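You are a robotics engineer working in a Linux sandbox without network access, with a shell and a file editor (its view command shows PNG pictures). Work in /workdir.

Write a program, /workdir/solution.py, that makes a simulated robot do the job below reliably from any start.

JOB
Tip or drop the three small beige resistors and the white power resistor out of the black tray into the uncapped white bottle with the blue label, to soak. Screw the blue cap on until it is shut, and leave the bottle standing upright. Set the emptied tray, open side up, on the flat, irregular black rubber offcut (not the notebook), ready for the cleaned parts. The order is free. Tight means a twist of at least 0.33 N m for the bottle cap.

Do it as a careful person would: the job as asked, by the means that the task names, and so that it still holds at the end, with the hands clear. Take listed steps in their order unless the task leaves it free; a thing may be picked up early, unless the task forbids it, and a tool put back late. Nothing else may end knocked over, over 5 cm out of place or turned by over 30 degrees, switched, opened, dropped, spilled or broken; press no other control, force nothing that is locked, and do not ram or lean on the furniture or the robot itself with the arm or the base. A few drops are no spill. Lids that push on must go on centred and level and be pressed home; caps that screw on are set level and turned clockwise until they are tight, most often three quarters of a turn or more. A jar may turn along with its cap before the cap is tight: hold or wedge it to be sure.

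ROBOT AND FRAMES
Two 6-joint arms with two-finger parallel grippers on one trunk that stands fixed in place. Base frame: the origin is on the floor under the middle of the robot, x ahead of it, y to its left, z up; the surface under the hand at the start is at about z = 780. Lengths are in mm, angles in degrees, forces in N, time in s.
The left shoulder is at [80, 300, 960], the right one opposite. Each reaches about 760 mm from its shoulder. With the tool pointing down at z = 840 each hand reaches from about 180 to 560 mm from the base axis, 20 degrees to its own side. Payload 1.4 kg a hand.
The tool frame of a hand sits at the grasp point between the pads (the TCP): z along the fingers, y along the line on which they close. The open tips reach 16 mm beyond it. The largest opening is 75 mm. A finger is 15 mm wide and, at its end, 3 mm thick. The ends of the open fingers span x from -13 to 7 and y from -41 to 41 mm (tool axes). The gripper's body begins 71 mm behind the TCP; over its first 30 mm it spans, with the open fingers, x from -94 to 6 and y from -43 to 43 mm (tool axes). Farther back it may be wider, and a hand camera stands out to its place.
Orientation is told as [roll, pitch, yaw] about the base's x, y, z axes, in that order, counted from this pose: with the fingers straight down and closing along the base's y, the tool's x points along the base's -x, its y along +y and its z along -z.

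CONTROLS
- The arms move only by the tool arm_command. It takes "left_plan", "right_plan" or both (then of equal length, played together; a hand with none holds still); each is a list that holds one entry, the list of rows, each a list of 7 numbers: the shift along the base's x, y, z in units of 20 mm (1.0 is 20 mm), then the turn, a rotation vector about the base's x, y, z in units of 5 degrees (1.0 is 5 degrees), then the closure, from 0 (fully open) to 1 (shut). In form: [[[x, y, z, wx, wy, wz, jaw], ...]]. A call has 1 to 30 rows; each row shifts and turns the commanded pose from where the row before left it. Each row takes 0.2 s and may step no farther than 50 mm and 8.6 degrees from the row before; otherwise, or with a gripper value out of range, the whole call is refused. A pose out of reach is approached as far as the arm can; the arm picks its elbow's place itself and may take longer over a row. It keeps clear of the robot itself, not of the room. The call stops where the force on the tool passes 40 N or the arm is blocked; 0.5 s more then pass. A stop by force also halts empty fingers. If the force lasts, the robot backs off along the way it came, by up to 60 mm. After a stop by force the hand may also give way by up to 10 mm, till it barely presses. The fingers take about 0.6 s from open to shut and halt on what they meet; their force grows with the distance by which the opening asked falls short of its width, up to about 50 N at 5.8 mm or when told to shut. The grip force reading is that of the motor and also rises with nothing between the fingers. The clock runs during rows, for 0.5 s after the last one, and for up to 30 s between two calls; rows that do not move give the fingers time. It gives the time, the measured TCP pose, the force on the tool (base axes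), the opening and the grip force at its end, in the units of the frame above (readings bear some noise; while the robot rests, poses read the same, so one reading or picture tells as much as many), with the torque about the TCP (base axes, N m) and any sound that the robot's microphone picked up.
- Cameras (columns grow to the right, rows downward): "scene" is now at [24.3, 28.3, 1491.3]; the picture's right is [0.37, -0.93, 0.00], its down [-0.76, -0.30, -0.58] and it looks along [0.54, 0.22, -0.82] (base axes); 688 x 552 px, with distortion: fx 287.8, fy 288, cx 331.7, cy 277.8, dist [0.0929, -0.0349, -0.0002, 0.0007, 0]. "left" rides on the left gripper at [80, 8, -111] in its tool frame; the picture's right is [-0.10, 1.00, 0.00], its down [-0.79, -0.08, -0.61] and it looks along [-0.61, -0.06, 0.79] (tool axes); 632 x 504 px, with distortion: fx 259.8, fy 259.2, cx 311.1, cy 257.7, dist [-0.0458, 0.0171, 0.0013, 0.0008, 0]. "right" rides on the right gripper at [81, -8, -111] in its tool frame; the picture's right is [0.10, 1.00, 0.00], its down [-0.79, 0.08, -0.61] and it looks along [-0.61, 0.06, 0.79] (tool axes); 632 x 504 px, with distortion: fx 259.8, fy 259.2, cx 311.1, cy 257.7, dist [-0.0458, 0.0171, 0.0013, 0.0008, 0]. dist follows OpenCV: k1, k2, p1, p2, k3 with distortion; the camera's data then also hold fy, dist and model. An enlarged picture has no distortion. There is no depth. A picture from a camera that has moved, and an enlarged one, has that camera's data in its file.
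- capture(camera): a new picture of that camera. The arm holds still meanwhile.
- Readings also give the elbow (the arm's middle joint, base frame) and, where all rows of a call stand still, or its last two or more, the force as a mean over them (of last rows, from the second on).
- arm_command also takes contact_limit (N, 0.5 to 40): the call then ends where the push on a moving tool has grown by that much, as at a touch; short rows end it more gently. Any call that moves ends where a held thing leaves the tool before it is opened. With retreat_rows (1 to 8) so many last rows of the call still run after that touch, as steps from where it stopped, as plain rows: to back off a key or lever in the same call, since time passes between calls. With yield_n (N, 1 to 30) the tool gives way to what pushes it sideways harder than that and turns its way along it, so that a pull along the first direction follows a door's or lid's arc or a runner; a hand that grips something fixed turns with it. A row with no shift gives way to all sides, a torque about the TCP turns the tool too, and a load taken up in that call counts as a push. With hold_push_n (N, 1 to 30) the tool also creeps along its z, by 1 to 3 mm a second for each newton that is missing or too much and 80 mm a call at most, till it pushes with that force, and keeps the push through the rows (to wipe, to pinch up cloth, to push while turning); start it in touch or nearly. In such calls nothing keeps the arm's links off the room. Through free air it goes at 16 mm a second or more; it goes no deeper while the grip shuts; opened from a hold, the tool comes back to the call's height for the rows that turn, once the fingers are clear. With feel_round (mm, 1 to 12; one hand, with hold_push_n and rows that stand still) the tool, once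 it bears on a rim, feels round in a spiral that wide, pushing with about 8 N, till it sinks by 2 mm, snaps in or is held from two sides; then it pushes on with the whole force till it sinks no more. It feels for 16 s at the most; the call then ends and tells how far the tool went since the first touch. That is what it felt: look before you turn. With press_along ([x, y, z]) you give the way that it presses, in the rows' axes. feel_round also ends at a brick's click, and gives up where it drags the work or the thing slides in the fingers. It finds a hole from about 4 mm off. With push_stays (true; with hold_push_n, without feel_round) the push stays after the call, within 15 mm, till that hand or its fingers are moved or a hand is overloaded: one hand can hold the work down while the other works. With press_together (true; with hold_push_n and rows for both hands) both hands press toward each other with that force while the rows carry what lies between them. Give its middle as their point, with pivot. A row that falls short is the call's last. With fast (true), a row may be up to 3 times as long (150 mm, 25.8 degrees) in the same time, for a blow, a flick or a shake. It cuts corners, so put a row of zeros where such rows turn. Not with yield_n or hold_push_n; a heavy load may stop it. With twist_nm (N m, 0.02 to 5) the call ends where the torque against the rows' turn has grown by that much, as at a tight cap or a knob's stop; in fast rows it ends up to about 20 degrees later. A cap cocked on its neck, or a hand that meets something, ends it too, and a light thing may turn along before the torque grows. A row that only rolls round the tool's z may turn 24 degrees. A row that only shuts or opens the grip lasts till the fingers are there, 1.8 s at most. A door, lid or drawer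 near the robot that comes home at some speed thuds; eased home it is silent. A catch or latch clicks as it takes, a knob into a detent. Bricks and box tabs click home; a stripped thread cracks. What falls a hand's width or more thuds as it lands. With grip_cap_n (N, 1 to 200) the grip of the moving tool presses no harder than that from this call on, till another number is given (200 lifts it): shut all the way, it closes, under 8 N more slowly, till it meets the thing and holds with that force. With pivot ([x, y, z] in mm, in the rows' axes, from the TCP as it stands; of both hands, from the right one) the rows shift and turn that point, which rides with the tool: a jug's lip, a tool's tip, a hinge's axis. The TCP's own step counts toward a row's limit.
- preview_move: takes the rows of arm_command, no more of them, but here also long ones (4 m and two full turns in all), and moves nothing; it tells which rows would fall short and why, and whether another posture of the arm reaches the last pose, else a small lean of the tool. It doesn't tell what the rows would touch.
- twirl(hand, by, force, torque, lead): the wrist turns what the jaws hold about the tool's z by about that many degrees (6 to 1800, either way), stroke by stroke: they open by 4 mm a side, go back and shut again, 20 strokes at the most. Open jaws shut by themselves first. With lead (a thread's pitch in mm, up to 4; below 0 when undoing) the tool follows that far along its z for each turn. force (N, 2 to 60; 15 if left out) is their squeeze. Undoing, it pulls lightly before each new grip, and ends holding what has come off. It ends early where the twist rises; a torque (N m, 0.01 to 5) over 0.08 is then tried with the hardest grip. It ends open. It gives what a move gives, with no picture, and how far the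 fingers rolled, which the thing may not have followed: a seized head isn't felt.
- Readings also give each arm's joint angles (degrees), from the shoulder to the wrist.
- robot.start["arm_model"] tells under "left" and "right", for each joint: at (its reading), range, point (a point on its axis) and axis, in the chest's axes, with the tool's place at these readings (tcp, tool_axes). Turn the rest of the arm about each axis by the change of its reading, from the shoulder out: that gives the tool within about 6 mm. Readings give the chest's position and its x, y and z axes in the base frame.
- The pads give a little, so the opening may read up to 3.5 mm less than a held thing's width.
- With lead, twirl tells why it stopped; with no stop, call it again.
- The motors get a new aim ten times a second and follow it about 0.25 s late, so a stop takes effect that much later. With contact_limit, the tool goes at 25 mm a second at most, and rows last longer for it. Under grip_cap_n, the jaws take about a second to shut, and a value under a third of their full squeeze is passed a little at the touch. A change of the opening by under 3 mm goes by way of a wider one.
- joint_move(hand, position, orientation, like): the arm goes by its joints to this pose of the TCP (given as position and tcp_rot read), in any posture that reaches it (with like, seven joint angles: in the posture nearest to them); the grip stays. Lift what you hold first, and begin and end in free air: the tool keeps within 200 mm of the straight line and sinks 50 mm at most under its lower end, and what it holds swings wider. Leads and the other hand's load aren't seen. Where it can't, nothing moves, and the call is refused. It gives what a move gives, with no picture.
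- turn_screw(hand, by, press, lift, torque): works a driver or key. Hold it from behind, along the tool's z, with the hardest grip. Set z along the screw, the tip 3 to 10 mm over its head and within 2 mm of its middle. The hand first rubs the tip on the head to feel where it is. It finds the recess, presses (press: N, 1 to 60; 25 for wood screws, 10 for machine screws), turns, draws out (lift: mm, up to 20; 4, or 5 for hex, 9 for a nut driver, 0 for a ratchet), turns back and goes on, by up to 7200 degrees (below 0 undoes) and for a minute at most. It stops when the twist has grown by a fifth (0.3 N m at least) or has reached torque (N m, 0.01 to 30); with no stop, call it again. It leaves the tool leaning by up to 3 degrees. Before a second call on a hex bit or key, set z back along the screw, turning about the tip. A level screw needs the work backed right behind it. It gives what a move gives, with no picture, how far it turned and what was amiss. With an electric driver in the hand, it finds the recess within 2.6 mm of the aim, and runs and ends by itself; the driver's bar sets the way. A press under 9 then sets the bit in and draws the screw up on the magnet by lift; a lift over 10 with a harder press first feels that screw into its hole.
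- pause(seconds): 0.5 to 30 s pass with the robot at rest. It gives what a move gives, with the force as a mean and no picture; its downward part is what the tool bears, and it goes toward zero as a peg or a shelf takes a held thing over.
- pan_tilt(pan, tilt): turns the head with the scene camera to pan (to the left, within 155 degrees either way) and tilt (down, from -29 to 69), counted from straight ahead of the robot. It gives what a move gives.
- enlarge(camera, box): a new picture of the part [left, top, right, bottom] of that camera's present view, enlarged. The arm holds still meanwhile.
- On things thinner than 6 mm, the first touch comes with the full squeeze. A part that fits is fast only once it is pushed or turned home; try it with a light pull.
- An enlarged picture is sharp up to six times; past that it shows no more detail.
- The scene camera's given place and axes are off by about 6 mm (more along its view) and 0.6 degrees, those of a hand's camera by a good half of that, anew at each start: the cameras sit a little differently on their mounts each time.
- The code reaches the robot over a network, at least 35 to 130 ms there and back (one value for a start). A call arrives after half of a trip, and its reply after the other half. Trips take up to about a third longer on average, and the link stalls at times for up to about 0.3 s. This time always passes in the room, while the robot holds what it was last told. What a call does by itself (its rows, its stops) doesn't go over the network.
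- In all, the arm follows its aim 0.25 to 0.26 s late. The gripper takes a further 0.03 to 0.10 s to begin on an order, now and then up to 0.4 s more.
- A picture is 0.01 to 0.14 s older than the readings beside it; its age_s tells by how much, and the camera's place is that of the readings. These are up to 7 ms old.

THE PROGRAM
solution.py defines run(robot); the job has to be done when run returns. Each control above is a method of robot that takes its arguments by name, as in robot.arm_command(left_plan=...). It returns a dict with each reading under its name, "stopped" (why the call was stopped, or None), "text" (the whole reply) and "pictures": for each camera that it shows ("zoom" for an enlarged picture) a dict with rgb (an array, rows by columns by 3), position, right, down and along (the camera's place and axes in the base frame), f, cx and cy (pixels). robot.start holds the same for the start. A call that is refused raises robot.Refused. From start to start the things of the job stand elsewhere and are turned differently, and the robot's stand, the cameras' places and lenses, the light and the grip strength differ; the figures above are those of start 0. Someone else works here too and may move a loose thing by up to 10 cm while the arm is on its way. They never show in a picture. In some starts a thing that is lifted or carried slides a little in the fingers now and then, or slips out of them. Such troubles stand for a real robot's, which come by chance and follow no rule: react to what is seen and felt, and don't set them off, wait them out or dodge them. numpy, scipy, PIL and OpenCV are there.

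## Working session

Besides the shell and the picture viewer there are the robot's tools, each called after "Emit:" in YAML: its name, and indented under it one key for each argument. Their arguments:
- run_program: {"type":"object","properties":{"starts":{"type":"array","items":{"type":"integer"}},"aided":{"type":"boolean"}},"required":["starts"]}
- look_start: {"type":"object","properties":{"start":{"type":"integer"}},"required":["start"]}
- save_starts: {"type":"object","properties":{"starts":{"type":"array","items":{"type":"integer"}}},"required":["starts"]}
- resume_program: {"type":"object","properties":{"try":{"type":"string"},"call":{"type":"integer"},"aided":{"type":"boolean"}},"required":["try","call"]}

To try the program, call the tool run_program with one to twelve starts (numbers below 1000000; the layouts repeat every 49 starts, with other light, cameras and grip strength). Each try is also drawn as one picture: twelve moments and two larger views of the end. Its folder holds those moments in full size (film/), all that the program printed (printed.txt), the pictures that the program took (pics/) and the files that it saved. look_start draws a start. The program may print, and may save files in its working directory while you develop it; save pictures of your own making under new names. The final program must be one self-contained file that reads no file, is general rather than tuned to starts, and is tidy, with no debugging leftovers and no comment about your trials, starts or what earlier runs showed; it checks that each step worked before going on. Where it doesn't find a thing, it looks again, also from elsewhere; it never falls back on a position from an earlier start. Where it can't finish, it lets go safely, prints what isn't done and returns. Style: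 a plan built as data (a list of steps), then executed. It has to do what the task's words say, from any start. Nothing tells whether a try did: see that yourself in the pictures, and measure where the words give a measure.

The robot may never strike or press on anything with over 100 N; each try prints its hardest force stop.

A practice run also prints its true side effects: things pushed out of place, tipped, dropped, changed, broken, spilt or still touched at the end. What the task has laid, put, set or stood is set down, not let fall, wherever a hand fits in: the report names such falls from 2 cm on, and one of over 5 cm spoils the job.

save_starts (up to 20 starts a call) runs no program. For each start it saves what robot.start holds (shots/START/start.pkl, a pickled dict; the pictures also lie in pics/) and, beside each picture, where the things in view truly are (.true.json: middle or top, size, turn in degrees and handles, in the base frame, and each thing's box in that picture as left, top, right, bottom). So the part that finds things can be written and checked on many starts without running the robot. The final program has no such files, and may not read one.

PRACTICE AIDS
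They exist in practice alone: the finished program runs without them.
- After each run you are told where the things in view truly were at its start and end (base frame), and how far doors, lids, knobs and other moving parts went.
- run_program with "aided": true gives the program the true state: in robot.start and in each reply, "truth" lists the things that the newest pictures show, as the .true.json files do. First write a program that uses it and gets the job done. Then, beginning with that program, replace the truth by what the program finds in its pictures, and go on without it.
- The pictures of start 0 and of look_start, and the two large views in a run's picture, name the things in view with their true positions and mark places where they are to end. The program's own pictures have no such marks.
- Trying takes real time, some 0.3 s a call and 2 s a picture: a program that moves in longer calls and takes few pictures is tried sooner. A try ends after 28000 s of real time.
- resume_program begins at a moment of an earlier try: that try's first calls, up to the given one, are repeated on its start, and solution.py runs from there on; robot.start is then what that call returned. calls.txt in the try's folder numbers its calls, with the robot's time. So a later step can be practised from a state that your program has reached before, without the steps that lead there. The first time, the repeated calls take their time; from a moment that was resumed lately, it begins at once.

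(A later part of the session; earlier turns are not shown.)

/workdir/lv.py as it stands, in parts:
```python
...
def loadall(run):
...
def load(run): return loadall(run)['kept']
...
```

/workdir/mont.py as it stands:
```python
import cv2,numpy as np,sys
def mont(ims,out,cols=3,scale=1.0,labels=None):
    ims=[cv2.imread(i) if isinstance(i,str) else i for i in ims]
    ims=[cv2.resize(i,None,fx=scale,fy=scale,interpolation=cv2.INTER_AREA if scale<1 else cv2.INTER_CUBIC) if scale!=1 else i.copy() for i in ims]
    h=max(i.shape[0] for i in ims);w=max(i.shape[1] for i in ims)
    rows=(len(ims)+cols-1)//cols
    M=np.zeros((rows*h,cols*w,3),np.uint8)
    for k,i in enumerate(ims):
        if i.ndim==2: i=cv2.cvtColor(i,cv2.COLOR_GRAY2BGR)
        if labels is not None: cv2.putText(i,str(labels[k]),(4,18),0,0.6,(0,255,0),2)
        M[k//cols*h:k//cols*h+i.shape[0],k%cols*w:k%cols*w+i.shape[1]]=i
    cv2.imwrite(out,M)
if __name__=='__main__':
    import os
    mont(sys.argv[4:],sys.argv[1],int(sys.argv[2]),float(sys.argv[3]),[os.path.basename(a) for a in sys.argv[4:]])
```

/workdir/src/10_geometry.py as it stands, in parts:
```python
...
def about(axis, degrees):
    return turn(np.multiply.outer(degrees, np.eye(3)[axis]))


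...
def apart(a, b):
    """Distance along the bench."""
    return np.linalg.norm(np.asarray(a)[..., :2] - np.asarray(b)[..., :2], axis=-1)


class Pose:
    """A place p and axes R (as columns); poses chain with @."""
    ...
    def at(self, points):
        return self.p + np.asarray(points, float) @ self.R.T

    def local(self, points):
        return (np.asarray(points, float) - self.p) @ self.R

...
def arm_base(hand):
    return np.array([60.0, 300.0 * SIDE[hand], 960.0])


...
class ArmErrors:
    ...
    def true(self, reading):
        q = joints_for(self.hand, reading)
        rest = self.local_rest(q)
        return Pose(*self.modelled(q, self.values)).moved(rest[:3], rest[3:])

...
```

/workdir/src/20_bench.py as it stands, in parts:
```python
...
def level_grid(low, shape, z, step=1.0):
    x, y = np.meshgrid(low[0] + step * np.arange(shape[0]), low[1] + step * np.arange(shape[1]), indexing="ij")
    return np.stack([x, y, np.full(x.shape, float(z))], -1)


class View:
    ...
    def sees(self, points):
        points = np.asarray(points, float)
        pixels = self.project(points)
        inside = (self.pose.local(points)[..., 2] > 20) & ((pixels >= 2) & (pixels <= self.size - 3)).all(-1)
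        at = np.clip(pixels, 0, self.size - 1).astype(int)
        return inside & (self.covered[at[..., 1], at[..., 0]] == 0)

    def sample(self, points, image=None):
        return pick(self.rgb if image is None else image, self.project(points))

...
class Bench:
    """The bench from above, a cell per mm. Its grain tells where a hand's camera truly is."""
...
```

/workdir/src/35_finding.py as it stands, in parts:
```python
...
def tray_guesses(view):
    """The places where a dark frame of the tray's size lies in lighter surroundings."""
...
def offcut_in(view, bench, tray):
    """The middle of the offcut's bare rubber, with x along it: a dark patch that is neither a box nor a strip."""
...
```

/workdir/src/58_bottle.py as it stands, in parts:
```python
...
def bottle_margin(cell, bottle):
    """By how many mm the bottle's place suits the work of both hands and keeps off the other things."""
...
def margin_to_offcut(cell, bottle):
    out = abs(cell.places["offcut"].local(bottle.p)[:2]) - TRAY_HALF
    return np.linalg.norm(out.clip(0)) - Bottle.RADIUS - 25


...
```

```bash
cd /workdir && cat src/70_cap.py src/80_tray.py src/90_plan.py src/dev.py; cat b.sh sum.sh say.sh ed.py lk.py lv.py; ls; ls runs 2>/dev/null | tail
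```

```text
# ---------------------------------------------------------------- the cap

CAP_SEAT = Bottle.HEIGHT - 8.5  # height of the cap's foot when it lies loose on the thread
CAP_TRAVEL = 2.8  # how far the thread draws it down
STROKE = 70
TIGHT_READING = 0.65  # N m: the 0.33 that is asked, the joints' friction and a reserve
Stance = namedtuple("Stance", "holder hold_heading turner lean first_heading")


def over_neck(arm, yaw, height, bottle):
    return bottle @ Pose((Bottle.HEIGHT + height) * UP, about(2, yaw)) @ arm.load.pose.inverse()


def lay_cap_on(cell):
    cap = cell.find("cap")
    bottle, hold, choices = handy_bottle(cell), HOLDS[CAP], []
    for arm in cell.arms.values():
        at_neck = [(lean_of(grip), ease(arm, [bottle.raised(CAP_SEAT) @ grip], hold.opening, None)) for grip in hold.grips]
        for grip in hold.grips:
            margin = min(ease(arm, [cap @ grip], hold.opening, bottle),
                         max(slack for lean, slack in at_neck if abs(lean - lean_of(grip)) < 1))
            choices += [(min(margin, 22) - 0.1 * lean_of(grip), arm, grip)] * bool(margin > 6)
    if not choices:
        raise Failed("no hand has room to take the cap")
    _, arm, grip = max(choices, key=lambda choice: choice[0])
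    note("CAP grip", _, arm.name, grip)
    take(cell, arm, Thing(CAP, cap), grip)
    arm.go(arm.pose().raised(45))
    arm.check_load()
    yaw = max(HEADINGS, key=lambda each: ease(arm, [over_neck(arm, each, -10, bottle)], hold.opening, None))
    cell.travel(arm, over_neck(arm, yaw, 35, bottle), step=25)
    bottle = arm.gauge(BOTTLE, bottle, 12)
    bottle = line_up(arm, bottle, partial(over_neck, arm, yaw, 6), 1.0)
    arm.go(over_neck(arm, yaw, CAP_SEAT - Bottle.HEIGHT, bottle), step=3, in_touch=True)
    note('z', arm.pose().way_to(over_neck(arm, yaw, 0, bottle))); compare(arm, bottle)
    arm.withdraw()


def cap_on_neck(cell, camera, bottle):
    """The height of the cap's foot on the bottle if it sits there centred and level, else None."""
    seat = bottle @ Pose(CAP_SEAT * UP)
    view = cell.close_view(camera, surroundings(CAP, seat, 12))
    fit = best_fit(view, CAP, seat, [0.4, 0.4, 3, 0.5, 0.5, 0])
    note("   on neck", camera, bottle.local(fit.pose.p), fit.support); tnote("bottle")
    keep("cap", view, fit=fit.pose, support=fit.support)
    height = bottle.local(fit.pose.p)[2]
    return height if fit.support > 0.5 and height < CAP_SEAT + 3 else None


def cap_is_on(cell):
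    if cap_on_neck(cell, "scene", cell.find("bottle")) is None:
        cell.shapes["bottle"] = BOTTLE
        return False
    cell.shapes["bottle"] = CAPPED_BOTTLE
    cell.places.pop("cap", None)
    return True


def body_grip(bottle, heading, back=0.0):
    return Pose(bottle.at(99 * UP) + 0.3 * back * UP - (8 + back) * toward(heading), tool(heading, 82))


def cap_grip(bottle, heading, lean):
    return pinch(bottle.at((CAP_SEAT + (CAP_HEIGHT - CAP_TRAVEL) / 2) * UP), heading, lean, 10.0)


def screwing_stance(cell, bottle):
    """Which hand holds the bottle and which turns the cap, and from where, so that they keep clear of each other."""
    best, most, headings = None, 0.0, np.arange(0, 360, 10)
    for holder, lean in product(cell.arms.values(), (25, 35, 45)):
        turner = cell.other(holder)
        grips = [cap_grip(bottle, heading, lean) for heading in headings]
        slack = np.array([turner.slack(grip, grip.raised(30)) for grip in grips])
        centres, radii = balls_at(turner.name, [joints_for(turner.name, grip) for grip in grips], HOLDS[CAP].opening)
        for heading in bearing(bottle.p - arm_base(holder.name)) + np.arange(-60, 61, 7.5):
            hold = body_grip(bottle, heading)
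            room = (gap_to_arm(centres, holder.name, hold, 2 * Bottle.RADIUS) - radii).min(1)
            margin = np.minimum(np.minimum(slack, holder.slack(hold, body_grip(bottle, heading, 80))) - 4, room + 2)
            margin = np.min([np.roll(margin, k) for k in range(STROKE // 10 + 1)], 0)
            if margin.max() > most:
                best, most = Stance(holder, heading, turner, lean, headings[margin.argmax()]), margin.max()
    note("STANCE", most, best and (best.holder.name, best.hold_heading, best.lean, best.first_heading))
    if best is None:
        raise Failed("the two hands have no room at the bottle")
    return best


def hold_bottle(cell, arm, bottle, heading):
    arm.jaws(FULL_OPENING)
    cell.travel(arm, body_grip(bottle, heading, 80))
    bottle = arm.gauge(CAPPED_BOTTLE, bottle, 14)
    for back in (35, 0):
        arm.way_out = FULL_OPENING, body_grip(bottle, heading, 80).p - body_grip(bottle, heading, back).p
        arm.go(body_grip(bottle, heading, back), step=8)
        arm.settle(body_grip(bottle, heading, back), 1.0, 1.5, tries=3)
        bottle = arm.gauge(CAPPED_BOTTLE, bottle, 5)
        arm.settle(body_grip(bottle, heading, back), 1.0, 1.5, tries=3)
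    arm.jaws(0, grip_cap_n=6)
    arm.jaws(0, grip_cap_n=40)
    note("held", arm.width()); tnote("bottle")
    if abs(arm.width() - 2 * Bottle.RADIUS) > 4:
        raise Failed(f"the fingers shut to {arm.width():.1f} mm instead of holding the bottle")


def turn_one_stroke(stance, bottle):
    """Turns the gripped cap clockwise, feeling the twist after each few degrees; tells whether it got tight."""
    arm = stance.turner
    for heading in stance.first_heading - np.linspace(0, STROKE, 11)[1:]:
        arm.must_play(arm.aims_for([cap_grip(bottle, heading + short, stance.lean) for short in (3.5, 0)]), in_touch=True)
        note("   T", arm.reads("torque")[2], stance.holder.reads("torque")[2])
        if arm.reads("torque")[2] > TIGHT_READING and stance.holder.reads("torque")[2] < -TIGHT_READING / 2:
            return True
    return False


def tighten_cap(cell):
    bottle = handy_bottle(cell)
    stance = screwing_stance(cell, bottle)
    arm, opening = stance.turner, HOLDS[CAP].opening

    def grip(turned=0.0):
        return cap_grip(bottle, stance.first_heading - turned, stance.lean)

    hold_bottle(cell, stance.holder, bottle, stance.hold_heading)
    arm.jaws(opening)
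    cell.travel(arm, grip().raised(30))
    bottle = arm.gauge(CAPPED_BOTTLE, bottle, 10)
    arm.way_out = opening, 30 * UP
    arm.go(grip(), step=6)
    for _ in range(16):
        bottle = arm.gauge(CAPPED_BOTTLE, bottle, 5)
        arm.settle(grip(), 1.0, 1.0, tries=3)
        arm.jaws(0, grip_cap_n=200)
        if not is_holding(arm, CAP):
            raise Failed(f"the fingers shut to {arm.width():.1f} mm instead of holding the cap")
        tight = turn_one_stroke(stance, bottle)
        tnote("bottle")
        if tight:
            break
        arm.jaws(opening)
        arm.must_play(arm.aims_for([grip(STROKE * (1 - share)) for share in eased(12, 3)]))
    else:
        raise Failed("the cap turns without getting tight")
    arm.must_play([pose_at(arm.name, arm.angles() + arm.droop)], in_touch=True)
    arm.withdraw()
    height = cap_on_neck(cell, arm.name, arm.gauge(CAPPED_BOTTLE, bottle, 8))
    cell.park(arm)
    stance.holder.withdraw()
    if height is None or height > CAP_SEAT - CAP_TRAVEL / 3:
        raise Failed("the cap resists but has not come down the thread")
    cell.cap_tight = True


def cap_is_tight(cell):
    return cell.cap_tight and cap_is_on(cell)


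# ---------------------------------------------------------------- the tray

def set_tray_on_offcut(cell):
    tray, offcut, bottle = Thing(TRAY, cell.places["tray"]), cell.places["offcut"], cell.find("bottle")
    if margin_to_offcut(cell, bottle) < -10:
        relocate(cell, Thing(cell.shapes["bottle"], bottle), lambda goal: margin_to_offcut(cell, goal) > 25)
    elif not carry(cell, tray, [offcut.moved(UP, yaw * UP) for yaw in (0, 180)]):
        relocate(cell, tray, lambda goal: apart(goal.p, WORK_MIDDLE) < apart(tray.pose.p, WORK_MIDDLE) - 40)
    else:
        cell.tray_set = True


def tray_is_on_offcut(cell):
    cell.park_both()
    if cell.tray_set:
        cell.wide_view("scene")
        cell.examine("scene", TRAY, cell.places["tray"], 10)
        return True
    cell.find("tray"), cell.find("offcut")
    return False


# ---------------------------------------------------------------- the plan

Step = namedtuple("Step", "aim act is_done tries")


def survey(cell):
    if cell.bench is None:
        cell.clear_the_view()
        cell.map_bench()
    for name, arm in cell.arms.items():
        if not arm.errors.samples:
            cell.calibrate(name)
    for name in ("tray", "offcut", "bottle", "cap"):
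        cell.find(name)


def is_surveyed(cell):
    return len(cell.places) == 4


PLAN = [
    Step("find the things and calibrate the hands", survey, is_surveyed, 3),
    Step("drop the resistors into the bottle", soak_next_resistor, resistors_are_soaking, 14),
    Step("lay the cap on the bottle", lay_cap_on, cap_is_on, 5),
    Step("screw the cap tight", tighten_cap, cap_is_tight, 4),
    Step("set the tray on the rubber offcut", set_tray_on_offcut, tray_is_on_offcut, 6),
]


def make_safe(cell):
    """Sets down what the hands hold and draws them back, the upper hand first."""
    for arm in sorted(cell.arms.values(), key=lambda each: -each.pose().p[2]):
        for _ in range(3):
            try:
                if arm.load and is_holding(arm, arm.load.shape):
                    put_back(cell, arm)
                arm.withdraw()
                cell.park(arm)
                break
            except Failed as why:
                print(f"While drawing back: {why}.")
                note("SAFE", why)


def work_on(cell, step):
    """Acts and checks in turn till the step is seen to be done or its tries are used up."""
    for tries_left in range(step.tries, -1, -1):
        try:
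            if step.is_done(cell):
                return True
            if tries_left:
                note("ACT", step.aim)
                step.act(cell)
        except Failed as why:
            print(f"Trying to {step.aim}: {why}.")
            note("FAILED", why)
            make_safe(cell)
    return False


def run(robot):
    cell = Cell(robot)
    cell.soaking, cell.cap_tight, cell.tray_set = 0, False, False
    for number, step in enumerate(PLAN):
        if not work_on(cell, step):
            print("Not done: " + "; ".join(each.aim for each in PLAN[number:]) + ".")
            return
    print("Done.")
import pickle, time as _time
np.set_printoptions(precision=1, suppress=True, linewidth=200)
Pose.__repr__ = lambda s: f"<{s.p} x{s.R[:,0].round(2).tolist()} z{s.R[:,2].round(2).tolist()}>"
Solid.__repr__ = lambda s: s.name
_LOG = []
_KEPT = []
def note(*a):
    with open('say.txt', 'a') as f: print(f"[{len(_LOG)}]", *[round(float(x), 2) if isinstance(x, (float, np.floating)) else x for x in a], file=f)
def keep(name, view=None, **extra):
    d = dict(name=name, call=len(_LOG))
    if view is not None: d['view'] = dict(view.__dict__, pose=(view.pose.p, view.pose.R), rgb=cv2.imencode('.png', view.rgb)[1], covered=cv2.imencode('.png', view.covered)[1])
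    d.update({k: (('pose', v.p, v.R) if isinstance(v, Pose) else v) for k, v in extra.items()})
    _KEPT.append(d)
    return view
def truth(*names):
    for n, kw, r in reversed(_LOG):
        if 'truth' in r: return [t for t in r['truth'] if any(k in t['name'] for k in names)]
    return []
def tnote(*names): note('   TRUTH', [(t['name'][:7], t['centre'], t['yaw'], t['tilt']) for t in truth(*names)])
class Logged:
    def __init__(s, robot): s._r = robot; s.start = robot.start; s.Refused = robot.Refused
    def __getattr__(s, name):
        def f(**kw):
            r = getattr(s._r, name)(**kw)
            _LOG.append((name, kw, {k: v for k, v in r.items() if k != 'pictures'}))
            if name not in ('capture', 'enlarge'):
                extra = [l for l in r['text'].split('\n') if not l.startswith(('left_', 'right_', 'chest', 'head', 'time', 'left joints', 'right joints'))]
                if extra or r['stopped']: note('  >>', name, r['stopped'], extra)
            return r
        return f
_run = run
def run(robot):
    try: _run(Logged(robot))
    except Exception:
        import traceback; note(traceback.format_exc()); print(traceback.format_exc()[-200:])
    finally: pickle.dump(dict(log=_LOG, kept=_KEPT, truth=robot.start.get('truth')), open('log.pkl', 'wb'))
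def compare(arm, bottle):
    B = truth('alcohol bottle'); sh = arm.load.shape; h = arm.pose().R[:, 1]; F = about(2, bearing(h) - 90)
    for t in truth('bottle cap' if sh is CAP else sh.name):
        if t['centre'][2] > 900 and B:
            true = np.array(t['centre']) - B[0]['centre'] - [0, 0, 72.5]; true[2] = t['centre'][2] - 925
            seen = arm.load_pose().at(UP * (7.35 if sh is CAP else 0)) - bottle.at(145 * UP)
            note('   COMPARE', sh.name, 'true', true @ F, 'true-seen', (true - seen) @ F, t['tilt'], B[0]['tilt'])
#!/bin/sh
cd /workdir; cat src/[1-8]*.py src/${1:-90_plan}.py src/dev.py > solution.py; python -m py_compile solution.py
#!/bin/sh
date
for d in /workdir/runs/$(printf %03d $1)_start*; do echo "== $d"; grep "${2:-FAILED\|SAFE\|CARRY\|STANCE\|>>\|Error\|NO FIX}" $d/say.txt | sed 's/np.float64//g; s/np.int64//g; s/   */ /g' | cut -c1-${W:-170}; done
#!/bin/sh
# say.sh RUN START [pattern to start from]
f=$(ls -d /workdir/runs/$(printf %03d $1)_start$2)/say.txt
sed -n "/${3:-.}/,\$p" $f | grep -v "${X:-  go \|  settle\|  match\|  route\|  fix }" | sed 's/\.0,/,/g; s/\.0\]/]/g; s/   */ /g' | cut -c1-${W:-190}
def sub(f,a,b,c=1):
    f='/workdir/src/'+f if '/' not in f else f
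    s=open(f).read(); assert a in s,(f,a); open(f,'w').write(s.replace(a,b,c))
def between(f,a,b,new):
    f='/workdir/src/'+f
    s=open(f).read(); i=s.index(a); j=s.index(b,i) if b else len(s); open(f,'w').write(s[:i]+new+s[j:])
from lv import *
L=load(sys.argv[1]); print(' '.join(f"{i}:{l['name']}@{l['call']}" for i,l in enumerate(L) if int(sys.argv[2])<=l['call']<=int(sys.argv[3])))
import pickle,sys,glob,cv2,os,time
from mont import mont
for _f in sorted(glob.glob('/workdir/src/[1-8]*.py')): exec(compile(open(_f).read(),_f,'exec'))
np.set_printoptions(precision=2,suppress=True,linewidth=200)
Pose.__repr__ = lambda s: f"<{s.p.round(1)} x{s.R[:,0].round(2).tolist()} z{s.R[:,2].round(2).tolist()}>"
VERB=[False]
def note(*a):
    if VERB[0]: print(*a)
def keep(n,v=None,**k): return v
def _lazy(s,k):
    if k in('rgb','covered'): s.__dict__[k]=cv2.imdecode(s.__dict__['_'+k],-1); return s.__dict__[k]
    raise AttributeError(k)
View.__getattr__=_lazy
def rundir(run):
    a=str(run).split('.'); return glob.glob(f'/workdir/runs/{int(a[0]):03d}_'+(f'start{a[1]}' if len(a)>1 else '*'))[0]
def loadall(run):
    D=pickle.load(open(rundir(run)+'/log.pkl','rb'))
    for d in D['kept']:
        for k,v in list(d.items()):
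            if isinstance(v,tuple) and len(v)==3 and isinstance(v[0],str) and v[0]=='pose': d[k]=Pose(v[1],v[2])
        if 'view' in d:
            v=View.__new__(View); v.__dict__=d['view']; v.pose=Pose(*v.pose); d['view']=v
            if v.rgb.ndim<3: v._rgb=v.__dict__.pop('rgb'); v._covered=v.__dict__.pop('covered')
    return D
def load(run): return loadall(run)['kept']
def bgr(v,cover=False):
    im=v.rgb[:,:,::-1].copy()
    if cover: cv2.drawContours(im,cv2.findContours(v.covered,1,1)[0],-1,(0,255,255),1)
    return im
SH={s.name:s for s in[TRAY,BOTTLE,CAP,SMALL_RESISTOR,POWER_RESISTOR]};SH['capped']=SH['capped bottle']=CAPPED_BOTTLE
if __name__=='__main__':
    L=load(sys.argv[1])
    if len(sys.argv)==2: print(' '.join(f"{i}:{l['name']}" for i,l in enumerate(L)))
    else:
        ks=[int(k) for k in sys.argv[4:]]; ims=[]
        for k in ks:
            im=bgr(L[k]['view'],True)
            for p in L[k].get('marks',[]): cv2.circle(im,tuple(np.rint(p).astype(int).tolist()),1,(0,0,255),-1)
            if 'fit' in L[k]:
                v=L[k]['view'];sh=SH[L[k].get('shape',L[k]['name'])];P=L[k]['fit']
                for p in v.project(P.at(sh.edges(P.local(v.pose.p)).points)): cv2.circle(im,tuple(np.rint(np.clip(p,-999,2000)*16).astype(int).tolist()),10,(0,0,255),-1,cv2.LINE_AA,4)
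            ims.append(im)
        mont(ims,'v/a.png',int(sys.argv[2]),float(sys.argv[3]),[f"{k} {L[k]['name']} {round(L[k].get('support',0),2) or ''}" for k in ks])
__pycache__
b.sh
ed.py
fixes.pkl
kin0.py
lg.py
lk.py
lq.py
lv.py
mont.py
old
pics
runs
say.sh
shots
solution.py
src
start0
sum.sh
t1.py
t10.py
t11.py
t12.py
t13.py
t14.py
t15.py
t2.py
t3.py
t4.py
t5.py
t6.py
t7.py
t8.py
t9.py
tr.py
v
010_start16
010_start37
011_start37
012_start37
013_start37
014_start19
015_start0
015_start37
016_start0
016_start19
```

```bash
cd /workdir && ls runs/016_start0 runs/016_start0/film; cat runs/016_start0/printed.txt | head -40; tail -5 runs/016_start0/calls.txt; ls shots | tr '\n' ' '; cat shots/0/pics/*scene*.true.json | head -c 3500; df -h /workdir | tail -1; du -sh runs
```

```text
runs/016_start0:
calls.txt
film
film.png
log.pkl
pics
printed.txt
say.txt
solution.py

runs/016_start0/film:
00_0s.png
01_70s.png
02_95s.png
03_187s.png
04_287s.png
05_349s.png
06_434s.png
07_461s.png
08_568s.png
09_705s.png
10_706s.png
11_757s.png
Done.
539 747.4 s arm_command
540 754.1 s arm_command
541 756.4 s arm_command
542 756.5 s capture
543 756.7 s enlarge
0 1 10 11 12 13 14 15 16 17 18 19 2 20 21 22 23 24 25 26 27 28 29 3 30 31 32 33 34 35 36 37 38 4 5 6 7 8 9 {"time_s": 0.0, "things": [{"name": "small resistor", "centre": [558.0, -128.0, 788.0], "size": [34.0, 9.0, 9.0], "yaw": 69.0, "tilt": 0, "foot_top_z": [784.0, 793.0], "box": [445, 293, 456, 300]}, {"name": "alcohol bottle", "centre": [513.0, 228.0, 852.0], "size": [62.0, 62.0, 145.0], "yaw": -81.0, "tilt": 0, "foot_top_z": [780.0, 925.0], "box": [317, 237, 340, 280]}, {"name": "small resistor", "centre": [535.0, -119.0, 788.0], "size": [34.0, 9.0, 9.0], "yaw": 69.0, "tilt": 0, "foot_top_z": [784.0, 793.0], "box": [440, 297, 452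, 306]}, {"name": "small resistor", "centre": [488.0, -101.0, 788.0], "size": [34.0, 9.0, 9.0], "yaw": 69.0, "tilt": 0, "foot_top_z": [784.0, 793.0], "box": [431, 310, 443, 317]}, {"name": "power resistor", "centre": [511.0, -110.0, 789.0], "size": [64.0, 10.0, 10.0], "yaw": 69.0, "tilt": 0, "foot_top_z": [784.0, 794.0], "box": [431, 301, 453, 315]}, {"name": "screw tray", "centre": [516.0, -112.0, 788.0], "size": [82.0, 150.0, 16.0], "yaw": 69.0, "tilt": 0, "foot_top_z": [780.0, 796.0], "box": [415, 281, 470, 335]}, {"name": "antistatic rubber offcut", "centre": [455.0, 73.0, 781.0], "size": [112.0, 225.0, 2.0], "yaw": -90.0, "tilt": 0, "foot_top_z": [780.0, 782.0], "box": [340, 273, 392, 335]}, {"name": "bottle cap", "centre": [520.0, 160.0, 787.0], "size": [31.0, 31.0, 15.0], "yaw": -90.0, "tilt": 0, "foot_top_z": [780.0, 795.0], "box": [345, 271, 356, 282]}, {"name": "empty antistatic bag", "centre": [500.0, 59.0, 784.0], "size": [70.0, 70.0, 5.0], "yaw": -52.0, "tilt": 0, "foot_top_z": [781.0, 786.0], "box": [366, 280, 397, 306]}, {"name": "marker pen", "centre": [695.0, 205.0, 789.0], "size": [135.0, 20.0, 18.0], "yaw": 28.0, "tilt": 0, "foot_top_z": [780.0, 798.0], "box": [349, 217, 361, 250]}, {"name": "nine volt battery", "centre": [710.0, -135.0, 804.0], "size": [26.0, 17.0, 48.0], "yaw": -102.0, "tilt": 0, "foot_top_z": [780.0, 828.0], "box": [455, 247, 470, 263]}, {"name": "notebook", "centre": [770.0, 395.0, 786.0], "size": [155.0, 210.0, 13.0], "yaw": -77.0, "tilt": 0, "foot_top_z": [780.0, 793.0], "box": [302, 186, 337, 229]}, {"name": "glass fuse", "centre": [680.0, -600.0, 783.0], "size": [6.0, 6.0, 32.0], "yaw": -20.0, "tilt": 90, "foot_top_z": [779.0, 787.0], "box": [637, 313, 654, 322]}, {"name": "pliers", "centre": [773.0, 113.0, 788.0], "size": [173.0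, 40.0, 16.0], "yaw": 18.0, "tilt": 1, "foot_top_z": [778.0, 797.0], "handles": [[732.0, 108.0, 787.0]], "box": [381, 206, 395, 245]}]}/dev/vda        252G  3.9G   78G   5% /
2.3G	runs
```

```bash
cd /workdir && W=150 X="  go \|  settle\|  match\|  route\|  fix \|   T \|gauge\|examine\|in hand\|COMPARE\|  off " ./say.sh 16 0 | head -150
```

```text
[0] ACT find the things and calibrate the hands
[22] tips left [ 0.1 -0.1 0.6 0.2 0.1 -0.2] 0.27
[26] tips left [ 0.1 -0.2 0.7 0. 0.1 -0. ] 0.24
[40] tips right [-0.4 0.1 0.5 0.1 -0. -0.1] 0.25
[44] tips right [-0.4 0.1 0.6 -0.1 -0. 0.1] 0.25
[57] found tray <[ 517.6 -106.5 780. ] x[-0.94, 0.35, -0] z[-0, -0, 1]>
[58] offcut? 13263 106.71 212.75 0.78
[58] found offcut <[446.3 92.4 782. ] x[1, -0.03, 0] z[0, 0, 1]>
[60] found bottle <[513.1 234. 780.1] x[1, 0, 0] z[-0, 0, 1]>
[63] found cap <[520.6 166.5 780.1] x[1, -0, 0] z[-0, -0, 1]>
[65] found tray <[ 517.6 -106.5 780. ] x[-0.94, 0.35, -0] z[-0, -0, 1]>
[66] resistor power resistor 1.0 Fit(pose=<[ 512.9 -104.9 789. ] x[-0.35, -0.94, -0] z[0, -0, 1]>, support=0.9781021897810219)
[66] resistor small resistor 1.0 Fit(pose=<[ 536.3 -113.6 788.5] x[-0.34, -0.94, -0] z[-0, -0, 1]>, support=0.9710144927536232)
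[66] resistor small resistor 1.0 Fit(pose=<[489.4 -96.4 788.5] x[-0.34, -0.94, -0] z[0, -0, 1]>, support=0.9558823529411765)
[66] resistor small resistor 1.0 Fit(pose=<[ 559.7 -122.3 788.5] x[-0.35, -0.94, -0] z[-0, -0, 1]>, support=0.9565217391304348)
[66] LOOSE [Thing(shape=power resistor, pose=<[ 512.9 -104.9 789. ] x[-0.35, -0.94, -0] z[0, -0, 1]>), Thing(shape=small resistor, pose=<[ 536.3 -113.
[66] ACT drop the resistors into the bottle
[68] found bottle <[513.1 234. 780.1] x[1, 0, 0] z[-0, 0, 1]>
[69] CARRY bottle 15.4 left <[ -4.6 1.2 146.3] x[-0.93, 0.25, -0.26] z[0.25, -0.07, -0.97]> <[429.1 246. 780.1] x[1, 0, 0] z[0, 0, 1]>
[89] gripped bottle 26.0 39.6 [ 2.1 -1. 2.3 -0.2 -0.5 0.4]
[96] TRUTH [('alcohol', [429, 239, 857], -81, 0), ('bottle ', [520, 160, 787], -90, 0)]
[100] TRUTH [('alcohol', [428, 239, 852], -80, 0), ('bottle ', [520, 160, 787], -90, 0), ('empty a', [500, 59, 784], -52, 0)]
[103] found bottle <[427.5 244.9 780. ] x[1, -0, 0] z[-0, -0, 1]>
[104] CARRY tray 15.89 right <[26.5 39.5 22. ] x[1, -0, 0] z[0, 0, -1]> <[ 493.6 -130.5 780. ] x[-0.99, -0.17, 0] z[0, 0, 1]>
[118] gripped tray 2.1 50.2 [-0.4 -0.6 0.6 -0.3 0. 0.1]
[125] TRUTH [('screw t', [490, -135, 802], 100, 0), ('cell tr', [850, -370, 788], -86, 0)]
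[129] TRUTH [('screw t', [493, -138, 788], 100, 0), ('empty a', [500, 59, 784], -52, 0), ('cell tr', [850, -370, 788], -86, 0)]
[133] found tray <[ 494.2 -132.6 780. ] x[0.98, 0.17, 0] z[-0, -0, 1]>
[134] resistor power resistor 1.0 Fit(pose=<[ 489.4 -134.4 789. ] x[-0.17, 0.99, 0] z[0, -0, 1]>, support=1.0)
[134] resistor small resistor 1.0 Fit(pose=<[ 514.3 -131.4 788.5] x[-0.17, 0.99, 0] z[0, -0, 1]>, support=0.9552238805970149)
[134] resistor small resistor 1.0 Fit(pose=<[ 464.9 -139.1 788.4] x[-0.17, 0.99, 0] z[0, -0, 1]>, support=0.9701492537313433)
[134] resistor small resistor 1.0 Fit(pose=<[ 538.9 -127.2 788.6] x[-0.18, 0.98, 0] z[0, -0, 1]>, support=1.0)
[134] LOOSE [Thing(shape=power resistor, pose=<[ 489.4 -134.4 789. ] x[-0.17, 0.99, 0] z[0, -0, 1]>), Thing(shape=small resistor, pose=<[ 514.3 -131.4
[134] ACT drop the resistors into the bottle
[136] found bottle <[427.6 244.9 780. ] x[1, -0, 0] z[-0, -0, 1]>
[151] gripped power resistor 9.0 34.9 [ 0.3 0.1 0.8 0.1 0.2 -0. ]
[182] off in [ 0.1 -0.2 0.7 0.3 -0.3 0.3] 9.0
[188] found tray <[ 498.1 -132.4 779.9] x[0.99, 0.17, 0] z[-0, -0, 1]>
[189] resistor small resistor 1.0 Fit(pose=<[ 468.3 -138.9 788.4] x[-0.16, 0.99, 0] z[0, -0, 1]>, support=1.0)
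[189] resistor small resistor 1.0 Fit(pose=<[ 542.7 -127. 788.5] x[-0.18, 0.98, 0] z[0, -0, 1]>, support=0.9705882352941176)
[189] resistor small resistor 1.0 Fit(pose=<[ 517.9 -131.3 788.5] x[-0.19, 0.98, 0] z[0, -0, 1]>, support=0.9850746268656716)
[189] LOOSE [Thing(shape=small resistor, pose=<[ 468.3 -138.9 788.4] x[-0.16, 0.99, 0] z[0, -0, 1]>), Thing(shape=small resistor, pose=<[ 542.7 -127. 
[189] ACT drop the resistors into the bottle
[191] found bottle <[427.5 244.9 780. ] x[1, -0, 0] z[-0, -0, 1]>
[206] gripped small resistor 8.2 37.1 [ 0.1 0.1 0.4 -0.1 0.1 0.2]
[224] off in [ 0.7 -0.5 -0.2 -0. 0. -0.1] 8.2
[230] found tray <[ 498.1 -132.4 780. ] x[0.99, 0.17, 0] z[-0, -0, 1]>
[231] resistor small resistor 1.0 Fit(pose=<[ 542.7 -127. 788.5] x[-0.18, 0.98, 0] z[0, -0, 1]>, support=0.9558823529411765)
[231] resistor small resistor 1.0 Fit(pose=<[ 517.9 -131.3 788.5] x[-0.19, 0.98, 0] z[0, -0, 1]>, support=0.9850746268656716)
[231] LOOSE [Thing(shape=small resistor, pose=<[ 542.7 -127. 788.5] x[-0.18, 0.98, 0] z[0, -0, 1]>), Thing(shape=small resistor, pose=<[ 517.9 -131.3 
[231] ACT drop the resistors into the bottle
[233] found bottle <[427.5 244.9 780. ] x[1, -0, 0] z[-0, -0, 1]>
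[249] gripped small resistor 8.0 38.5 [-1.4 -1.2 0.1 -0. 0.3 0.1]
[267] off in [-0. -0.5 0.5 0.3 -0.1 -0.1] 8.0
[273] found tray <[ 498.2 -132.4 780. ] x[0.99, 0.17, 0] z[-0, -0, 1]>
[274] resistor small resistor 1.0 Fit(pose=<[ 542.7 -127. 788.5] x[-0.17, 0.99, 0] z[0, -0, 1]>, support=0.9705882352941176)
[274] LOOSE [Thing(shape=small resistor, pose=<[ 542.7 -127. 788.5] x[-0.17, 0.99, 0] z[0, -0, 1]>)] 3
[274] ACT drop the resistors into the bottle
[276] found bottle <[427.5 244.9 780. ] x[1, -0, 0] z[-0, -0, 1]>
[295] gripped small resistor 8.2 36.2 [-4.8 -1.6 -0.3 0. 0.8 0.5]
[317] off in [ 0.5 0.2 -0.5 0.2 0. 0.1] 8.0
[323] found tray <[ 499.4 -131.9 780. ] x[0.99, 0.17, 0] z[-0, -0, 1]>
[333] resistor small resistor 0.97 Fit(pose=<[424.2 -97.3 784.5] x[0.99, 0.13, -0] z[0, -0, 1]>, support=0.36923076923076925)
[333] resistor small resistor 0.84 Fit(pose=<[ 416.7 -140.1 784.5] x[-0.17, 0.99, -0] z[0, 0, 1]>, support=0.4411764705882353)
[333] resistor small resistor 0.75 Fit(pose=<[ 413.1 -119.2 784.5] x[-0.15, 0.99, -0] z[-0, 0, 1]>, support=0.47058823529411764)
[334] resistor power resistor 0.88 Fit(pose=<[ 590.5 -126.4 785. ] x[-0.16, 0.99, -0] z[-0, 0, 1]>, support=0.4444444444444444)
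[334] resistor small resistor 0.98 Fit(pose=<[ 593. -134.6 784.5] x[0.35, 0.94, 0] z[-0, -0, 1]>, support=0.11594202898550725)
[334] resistor small resistor 0.86 Fit(pose=<[ 572.9 -170.1 784.5] x[0.98, 0.17, 0] z[-0, -0, 1]>, support=0.38095238095238093)
[335] resistor power resistor 0.87 Fit(pose=<[ 603. -644. 785.] x[0.17, 0.98, 0] z[0, 0, 1]>, support=0.0)
[335] resistor small resistor 0.97 Fit(pose=<[ 602.6 -644.8 784.5] x[0.17, 0.98, -0] z[0, 0, 1]>, support=0.0625)
[335] resistor small resistor 0.96 Fit(pose=<[ 607. -620. 784.5] x[0.17, 0.98, 0] z[0, 0, 1]>, support=0.0)
[335] resistor small resistor 0.95 Fit(pose=<[ 611. -597. 784.5] x[0.17, 0.98, 0] z[0, 0, 1]>, support=0.0)
[335] resistor small resistor 0.93 Fit(pose=<[ 615.5 -572. 784.5] x[-0, 1, -0] z[-0, 0, 1]>, support=0.031746031746031744)
[336] LOOSE [] 4
[338] found bottle <[427.5 244.8 780.1] x[1, -0, 0] z[-0, -0, 1]>
[339] on neck scene [ 0. -0. 136.5] 0.0
[339] TRUTH [('alcohol', [428, 239, 852], -80, 0)]
[339] ACT lay the cap on the bottle
[341] found cap <[520.6 166.5 780.1] x[1, -0, 0] z[-0, -0, 1]>
[343] found bottle <[427.5 244.9 780.1] x[1, -0, 0] z[-0, -0, 1]>
[343] CAP grip 20.0 left <[-1.8 6.6 18.9] x[-0.24, 0.91, -0.34] z[0.09, -0.33, -0.94]>
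[360] gripped cap 30.2 36.5 [ 1. -0.2 0.9 -0.6 -0.1 0. ]
[377] z [ 0.3 0.5 8.3 -0.1 -0.2 0.2]
[410] found bottle <[427.1 244.8 780.1] x[1, -0, 0] z[-0, -0, 1]>
[411] on neck scene [ 0.5 -0.7 138.6] 0.56
[411] TRUTH [('alcohol', [428, 239, 852], -79, 0)]
[411] ACT screw the cap tight
[413] found bottle <[428.3 244.3 780. ] x[1, -0, 0] z[-0, -0, 1]>
[413] STANCE 10.11 ('right', np.float64(108.41685773973416), 35, np.int64(340))
[428] held 61.1
[428] TRUTH [('alcohol', [429, 239, 853], -79, 0), ('bottle ', [429, 239, 924], -30, 0)]
[449] TRUTH [('alcohol', [429, 239, 853], -79, 0), ('bottle ', [429, 239, 923], -100, 0)]
[464] TRUTH [('alcohol', [429, 239, 853], -79, 1), ('bottle ', [429, 238, 922], -170, 1)]
[479] TRUTH [('alcohol', [429, 239, 853], -78, 1), ('bottle ', [429, 238, 922], 121, 1)]
[493] TRUTH [('alcohol', [430, 240, 853], -79, 0), ('bottle ', [430, 240, 921], 61, 0)]
[499] on neck left [ 0.3 0.1 132.3] 0.66
[499] TRUTH [('alcohol', [431, 240, 853], -79, 0), ('bottle ', [431, 240, 921], 61, 0)]
[507] found bottle <[430.4 246.2 780.1] x[1, -0, 0] z[-0, -0, 1]>
[508] on neck scene [ 0. -0.1 135.2] 0.66
[508] TRUTH [('alcohol', [431, 240, 852], -79, 0)]
[510] found tray <[ 499.4 -131.9 780. ] x[0.99, 0.17, 0] z[-0, -0, 1]>
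[511] offcut? 13260 106.71 212.75 0.78
[511] found offcut <[446.3 92.4 782. ] x[1, -0.03, 0] z[0, 0, 1]>
[511] ACT set the tray on the rubber offcut
[513] found bottle <[430.3 246.2 780. ] x[1, -0, 0] z[-0, -0, 1]>
[513] CARRY tray 14.44 right <[ -5.8 -39.5 22.8] x[-0.97, 0, -0.26] z[0.26, 0, -0.97]> <[446.3 92.4 783. ] x[1, -0.03, 0] z[0, 0, 1]>
[526] gripped tray 2.1 50.1 [-0.8 -0.5 -0. -0.4 0.3 0.2]
[535] TRUTH [('screw t', [439, 86, 807], 88, 0)]
[539] TRUTH [('screw t', [440, 88, 793], 88, 3), ('empty a', [500, 59, 784], -52, 0)]
```

```bash
cd /workdir && cat > t16.py <<'E'
from lv import *
import json
class C: pass
for s in range(39):
    T={}
    for f in glob.glob(f'shots/{s}/pics/*.true.json'):
        for t in json.load(open(f))['things']: T.setdefault(t['name'],t)
    def P(n,dy=0):
        t=T.get(n)
        return t and Pose([*t['centre'][:2],780],about(2,t['yaw']+dy))
    c=C(); c.places={k:v for k,v in dict(cap=P('bottle cap'),tray=P('screw tray',90),offcut=P('antistatic rubber offcut',90)).items() if v}
    b=P('alcohol bottle'); bag=P('empty antistatic bag')
    if not b or 'offcut' not in c.places: print(s,'missing'); continue
    f=lambda p: p and f"({p.p[0]:.0f},{p.p[1]:.0f})"
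    print(s,'B',f(b),'L%.0f R%.0f'%(apart(b.p,arm_base('left')),apart(b.p,arm_base('right'))),'cap',f(c.places.get('cap')), c.places.get('cap') and int(apart(c.places['cap'].p,b.p)),'tray',f(c.places.get('tray')),c.places.get('tray') and int(apart(c.places['tray'].p,b.p)),'off',f(c.places['offcut']),int(c.places['offcut'].yaw),T['antistatic rubber offcut']['size'][:2],'m_off %.0f'%margin_to_offcut(c,b),'margin %.0f'%bottle_margin(c,b),'bag',bag and c.places['offcut'].local(bag.p)[:2].round())
E
python t16.py
```

```text
0 B (513,228) L459 R696 cap (520,160) 68 tray (516,-112) 340 off (455,73) 0 [112.0, 225.0] m_off 58 margin -27 bag [ 45. -14.]
1 B (584,4) L602 R606 cap None None tray (381,-421) 470 off (420,-223) -45 [112.0, 225.0] m_off 180 margin -112 bag None
2 B (326,219) L278 R583 cap (470,160) 155 tray (525,-282) 539 off (379,-62) 0 [112.0, 225.0] m_off 184 margin 8 bag [ 45. -14.]
3 B (461,228) L407 R663 cap (620,310) 178 tray (585,-196) 441 off (555,53) 0 [112.0, 225.0] m_off 79 margin 37 bag [ 45. -14.]
4 B (431,299) L371 R705 cap (520,260) 97 tray (534,-149) 459 off (455,91) 0 [112.0, 225.0] m_off 111 margin -5 bag [ 45. -14.]
5 B (470,182) L427 R633 cap (570,210) 103 tray (506,-170) 353 off (462,-12) 0 [112.0, 225.0] m_off 97 margin 9 bag [ 45. -14.]
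6 B (276,206) L236 R550 cap (420,110) 173 tray (518,-177) 453 off (355,15) 0 [112.0, 225.0] m_off 94 margin -34 bag [ 45. -14.]
7 B (516,175) L473 R658 cap (520,260) 85 tray (546,-177) 353 off (413,38) 0 [112.0, 225.0] m_off 44 margin -10 bag [ 45. -14.]
8 B (430,293) L370 R699 cap (520,260) 95 tray (445,-20) 313 off (455,143) 0 [112.0, 225.0] m_off 53 margin 1 bag [ 45. -14.]
9 B (410,141) L384 R563 cap (520,160) 111 tray (508,-353) 503 off (455,-111) 0 [112.0, 225.0] m_off 155 margin 17 bag None
10 B (513,-100) L604 R495 cap (481,-184) 89 tray (243,-390) 396 off (350,-222) -45 [112.0, 225.0] m_off 105 margin -5 bag [ 46. -15.]
11 B (360,195) L318 R579 cap (520,210) 160 tray (406,-119) 317 off (455,49) 0 [112.0, 225.0] m_off 51 margin 48 bag [ 45. -14.]
12 B (504,89) L492 R590 cap (520,160) 72 tray (487,-347) 436 off (455,-103) 0 [112.0, 225.0] m_off 95 margin -22 bag [ 45. -14.]
13 B (428,276) L369 R684 cap (470,210) 78 tray (497,-117) 399 off (405,48) 0 [112.0, 225.0] m_off 131 margin -17 bag [ 45. -14.]
14 B (503,191) L456 R661 cap (570,260) 96 tray (626,-88) 304 off (505,72) 0 [112.0, 225.0] m_off 22 margin 1 bag [ 45. -14.]
15 B (415,262) L357 R665 cap (570,210) 163 tray (545,-185) 465 off (505,25) 0 [112.0, 225.0] m_off 141 margin 35 bag [ 45. -14.]
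16 B (443,219) L391 R645 cap (520,160) 97 tray (488,-207) 428 off (455,-24) 0 [112.0, 225.0] m_off 146 margin 2 bag [ 45. -14.]
17 B (453,166) L415 R610 cap (570,210) 125 tray (500,-236) 404 off (463,-12) 0 [112.0, 225.0] m_off 81 margin 30 bag [ 45. -14.]
18 B (442,198) L395 R628 cap None None tray (526,-243) 448 off (455,-39) 0 [112.0, 225.0] m_off 140 margin 72 bag [ 45. -14.]
19 B (571,-42) L615 R572 cap (552,-255) 213 tray (288,-373) 435 off (430,-284) -45 [112.0, 225.0] m_off 174 margin -82 bag [ 45. -14.]
20 B (441,-82) L540 R439 cap None None tray (221,-523) 492 off (300,-343) -45 [112.0, 225.0] m_off 188 margin 51 bag [ 45. -15.]
21 B (408,233) L354 R637 cap (520,210) 114 tray (540,-245) 495 off (455,20) 0 [112.0, 225.0] m_off 116 margin 19 bag [ 45. -14.]
22 B (431,158) L397 R589 cap (570,260) 172 tray (563,-167) 350 off (467,38) 0 [112.0, 225.0] m_off 23 margin 23 bag [ 45. -14.]
23 B (419,-26) L485 R452 cap (481,-184) 169 tray (232,-461) 473 off (303,-269) -45 [112.0, 225.0] m_off 157 margin 15 bag [ 45. -14.]
24 B (441,240) L386 R661 cap (520,210) 84 tray (563,-84) 346 off (455,113) 0 [112.0, 225.0] m_off 30 margin -10 bag [ 45. -14.]
25 B (381,161) L350 R562 cap (470,210) 101 tray (511,-195) 378 off (405,44) 0 [112.0, 225.0] m_off 20 margin 7 bag [ 45. -14.]
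26 B (422,154) L390 R581 cap (520,260) 144 tray (604,-172) 373 off (455,5) 0 [112.0, 225.0] m_off 52 margin 49 bag [ 45. -14.]
27 B (433,187) L390 R613 cap None None tray (435,-265) 452 off (422,-12) 0 [112.0, 225.0] m_off 102 margin 87 bag [ 45. -14.]
28 B (458,302) L398 R722 cap (520,210) 110 tray (439,-120) 422 off (455,48) 0 [112.0, 225.0] m_off 157 margin -22 bag [ 45. -14.]
29 B (536,261) L478 R736 cap (570,160) 106 tray (492,-183) 446 off (505,-10) 0 [112.0, 225.0] m_off 174 margin -36 bag [ 45. -14.]
30 B (490,270) L431 R714 cap (570,260) 80 tray (523,-138) 409 off (463,38) 0 [112.0, 225.0] m_off 135 margin -14 bag [ 45. -14.]
31 B (548,302) L488 R775 cap (570,160) 143 tray (548,-151) 453 off (505,53) 0 [112.0, 225.0] m_off 152 margin -75 bag [ 45. -14.]
32 B (384,145) L359 R550 cap (520,210) 150 tray (518,-280) 445 off (455,-62) 0 [112.0, 225.0] m_off 110 margin 56 bag [ 45. -14.]
33 B (481,389) L430 R807 cap (520,260) 134 tray (397,-7) 404 off (455,160) 0 [112.0, 225.0] m_off 132 margin -107 bag [ 45. -14.]
34 B (540,287) L480 R758 cap (520,210) 79 tray (444,-129) 426 off (455,67) 0 [112.0, 225.0] m_off 123 margin -58 bag [ 45. -14.]
35 B (382,150) L355 R553 cap (470,210) 106 tray (517,-184) 360 off (405,54) 0 [112.0, 225.0] m_off -1 margin -1 bag [ 45. -14.]
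36 B (500,184) L455 R654 cap (470,260) 81 tray (465,-188) 373 off (405,8) 0 [112.0, 225.0] m_off 81 margin -13 bag [ 45. -14.]
37 B (382,211) L334 R604 cap (470,160) 101 tray (460,-163) 382 off (405,14) 0 [112.0, 225.0] m_off 100 margin 7 bag [ 45. -14.]
38 B (386,137) L364 R545 cap (470,160) 87 tray (470,-242) 388 off (405,-18) 0 [112.0, 225.0] m_off 58 margin -8 bag [ 45. -14.]
```

```bash
cd /workdir && cat > t17.py <<'E'
from lv import *
ims=[]
for run in ('16.0','16.19','15.37'):
    D=loadall(run); L=D['kept']
    tiles=[l['view'] for l in L if l['name']=='map'][:7]
    b=Bench(tiles)
    v=[l['view'] for l in L if l['name']=='scene'][3]
    off=offcut_in(v,b,tray_guesses(v)[0])
    print(off)
    g=off.at(level_grid([-140,-90],[560,360],0,0.5))
    im=np.zeros((560,360,3),np.uint8)
    for t in tiles:
        s=t.sees(g); im[s]=t.sample(g)[s]
    im=(255*(im[:,:,::-1]/255.)**0.6).astype(np.uint8).copy()
    for c,col in(((0,0),(0,0,255)),((-10,-8),(0,255,0))):
        p=(np.array(c)+[140,90])*2
        cv2.rectangle(im,(int(p[1]-82),int(p[0]-150)),(int(p[1]+82),int(p[0]+150)),col,1); cv2.circle(im,(int(p[1]),int(p[0])),2,col,-1)
    ims.append(im[::-1,::-1].copy())
mont(ims,'v/a.png',3,1.0,['a','b','c'])
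E
python t17.py
```

```text
<[445.5  92.5 782. ] x[1.0, -0.04, 0.0] z[0.0, 0.0, 1.0]>
<[ 428.1 -268.9  782. ] x[0.68, -0.73, 0.0] z[0.0, 0.0, 1.0]>
<[394.4  19.2 782. ] x[1.0, -0.05, 0.0] z[0.0, 0.0, 1.0]>
```

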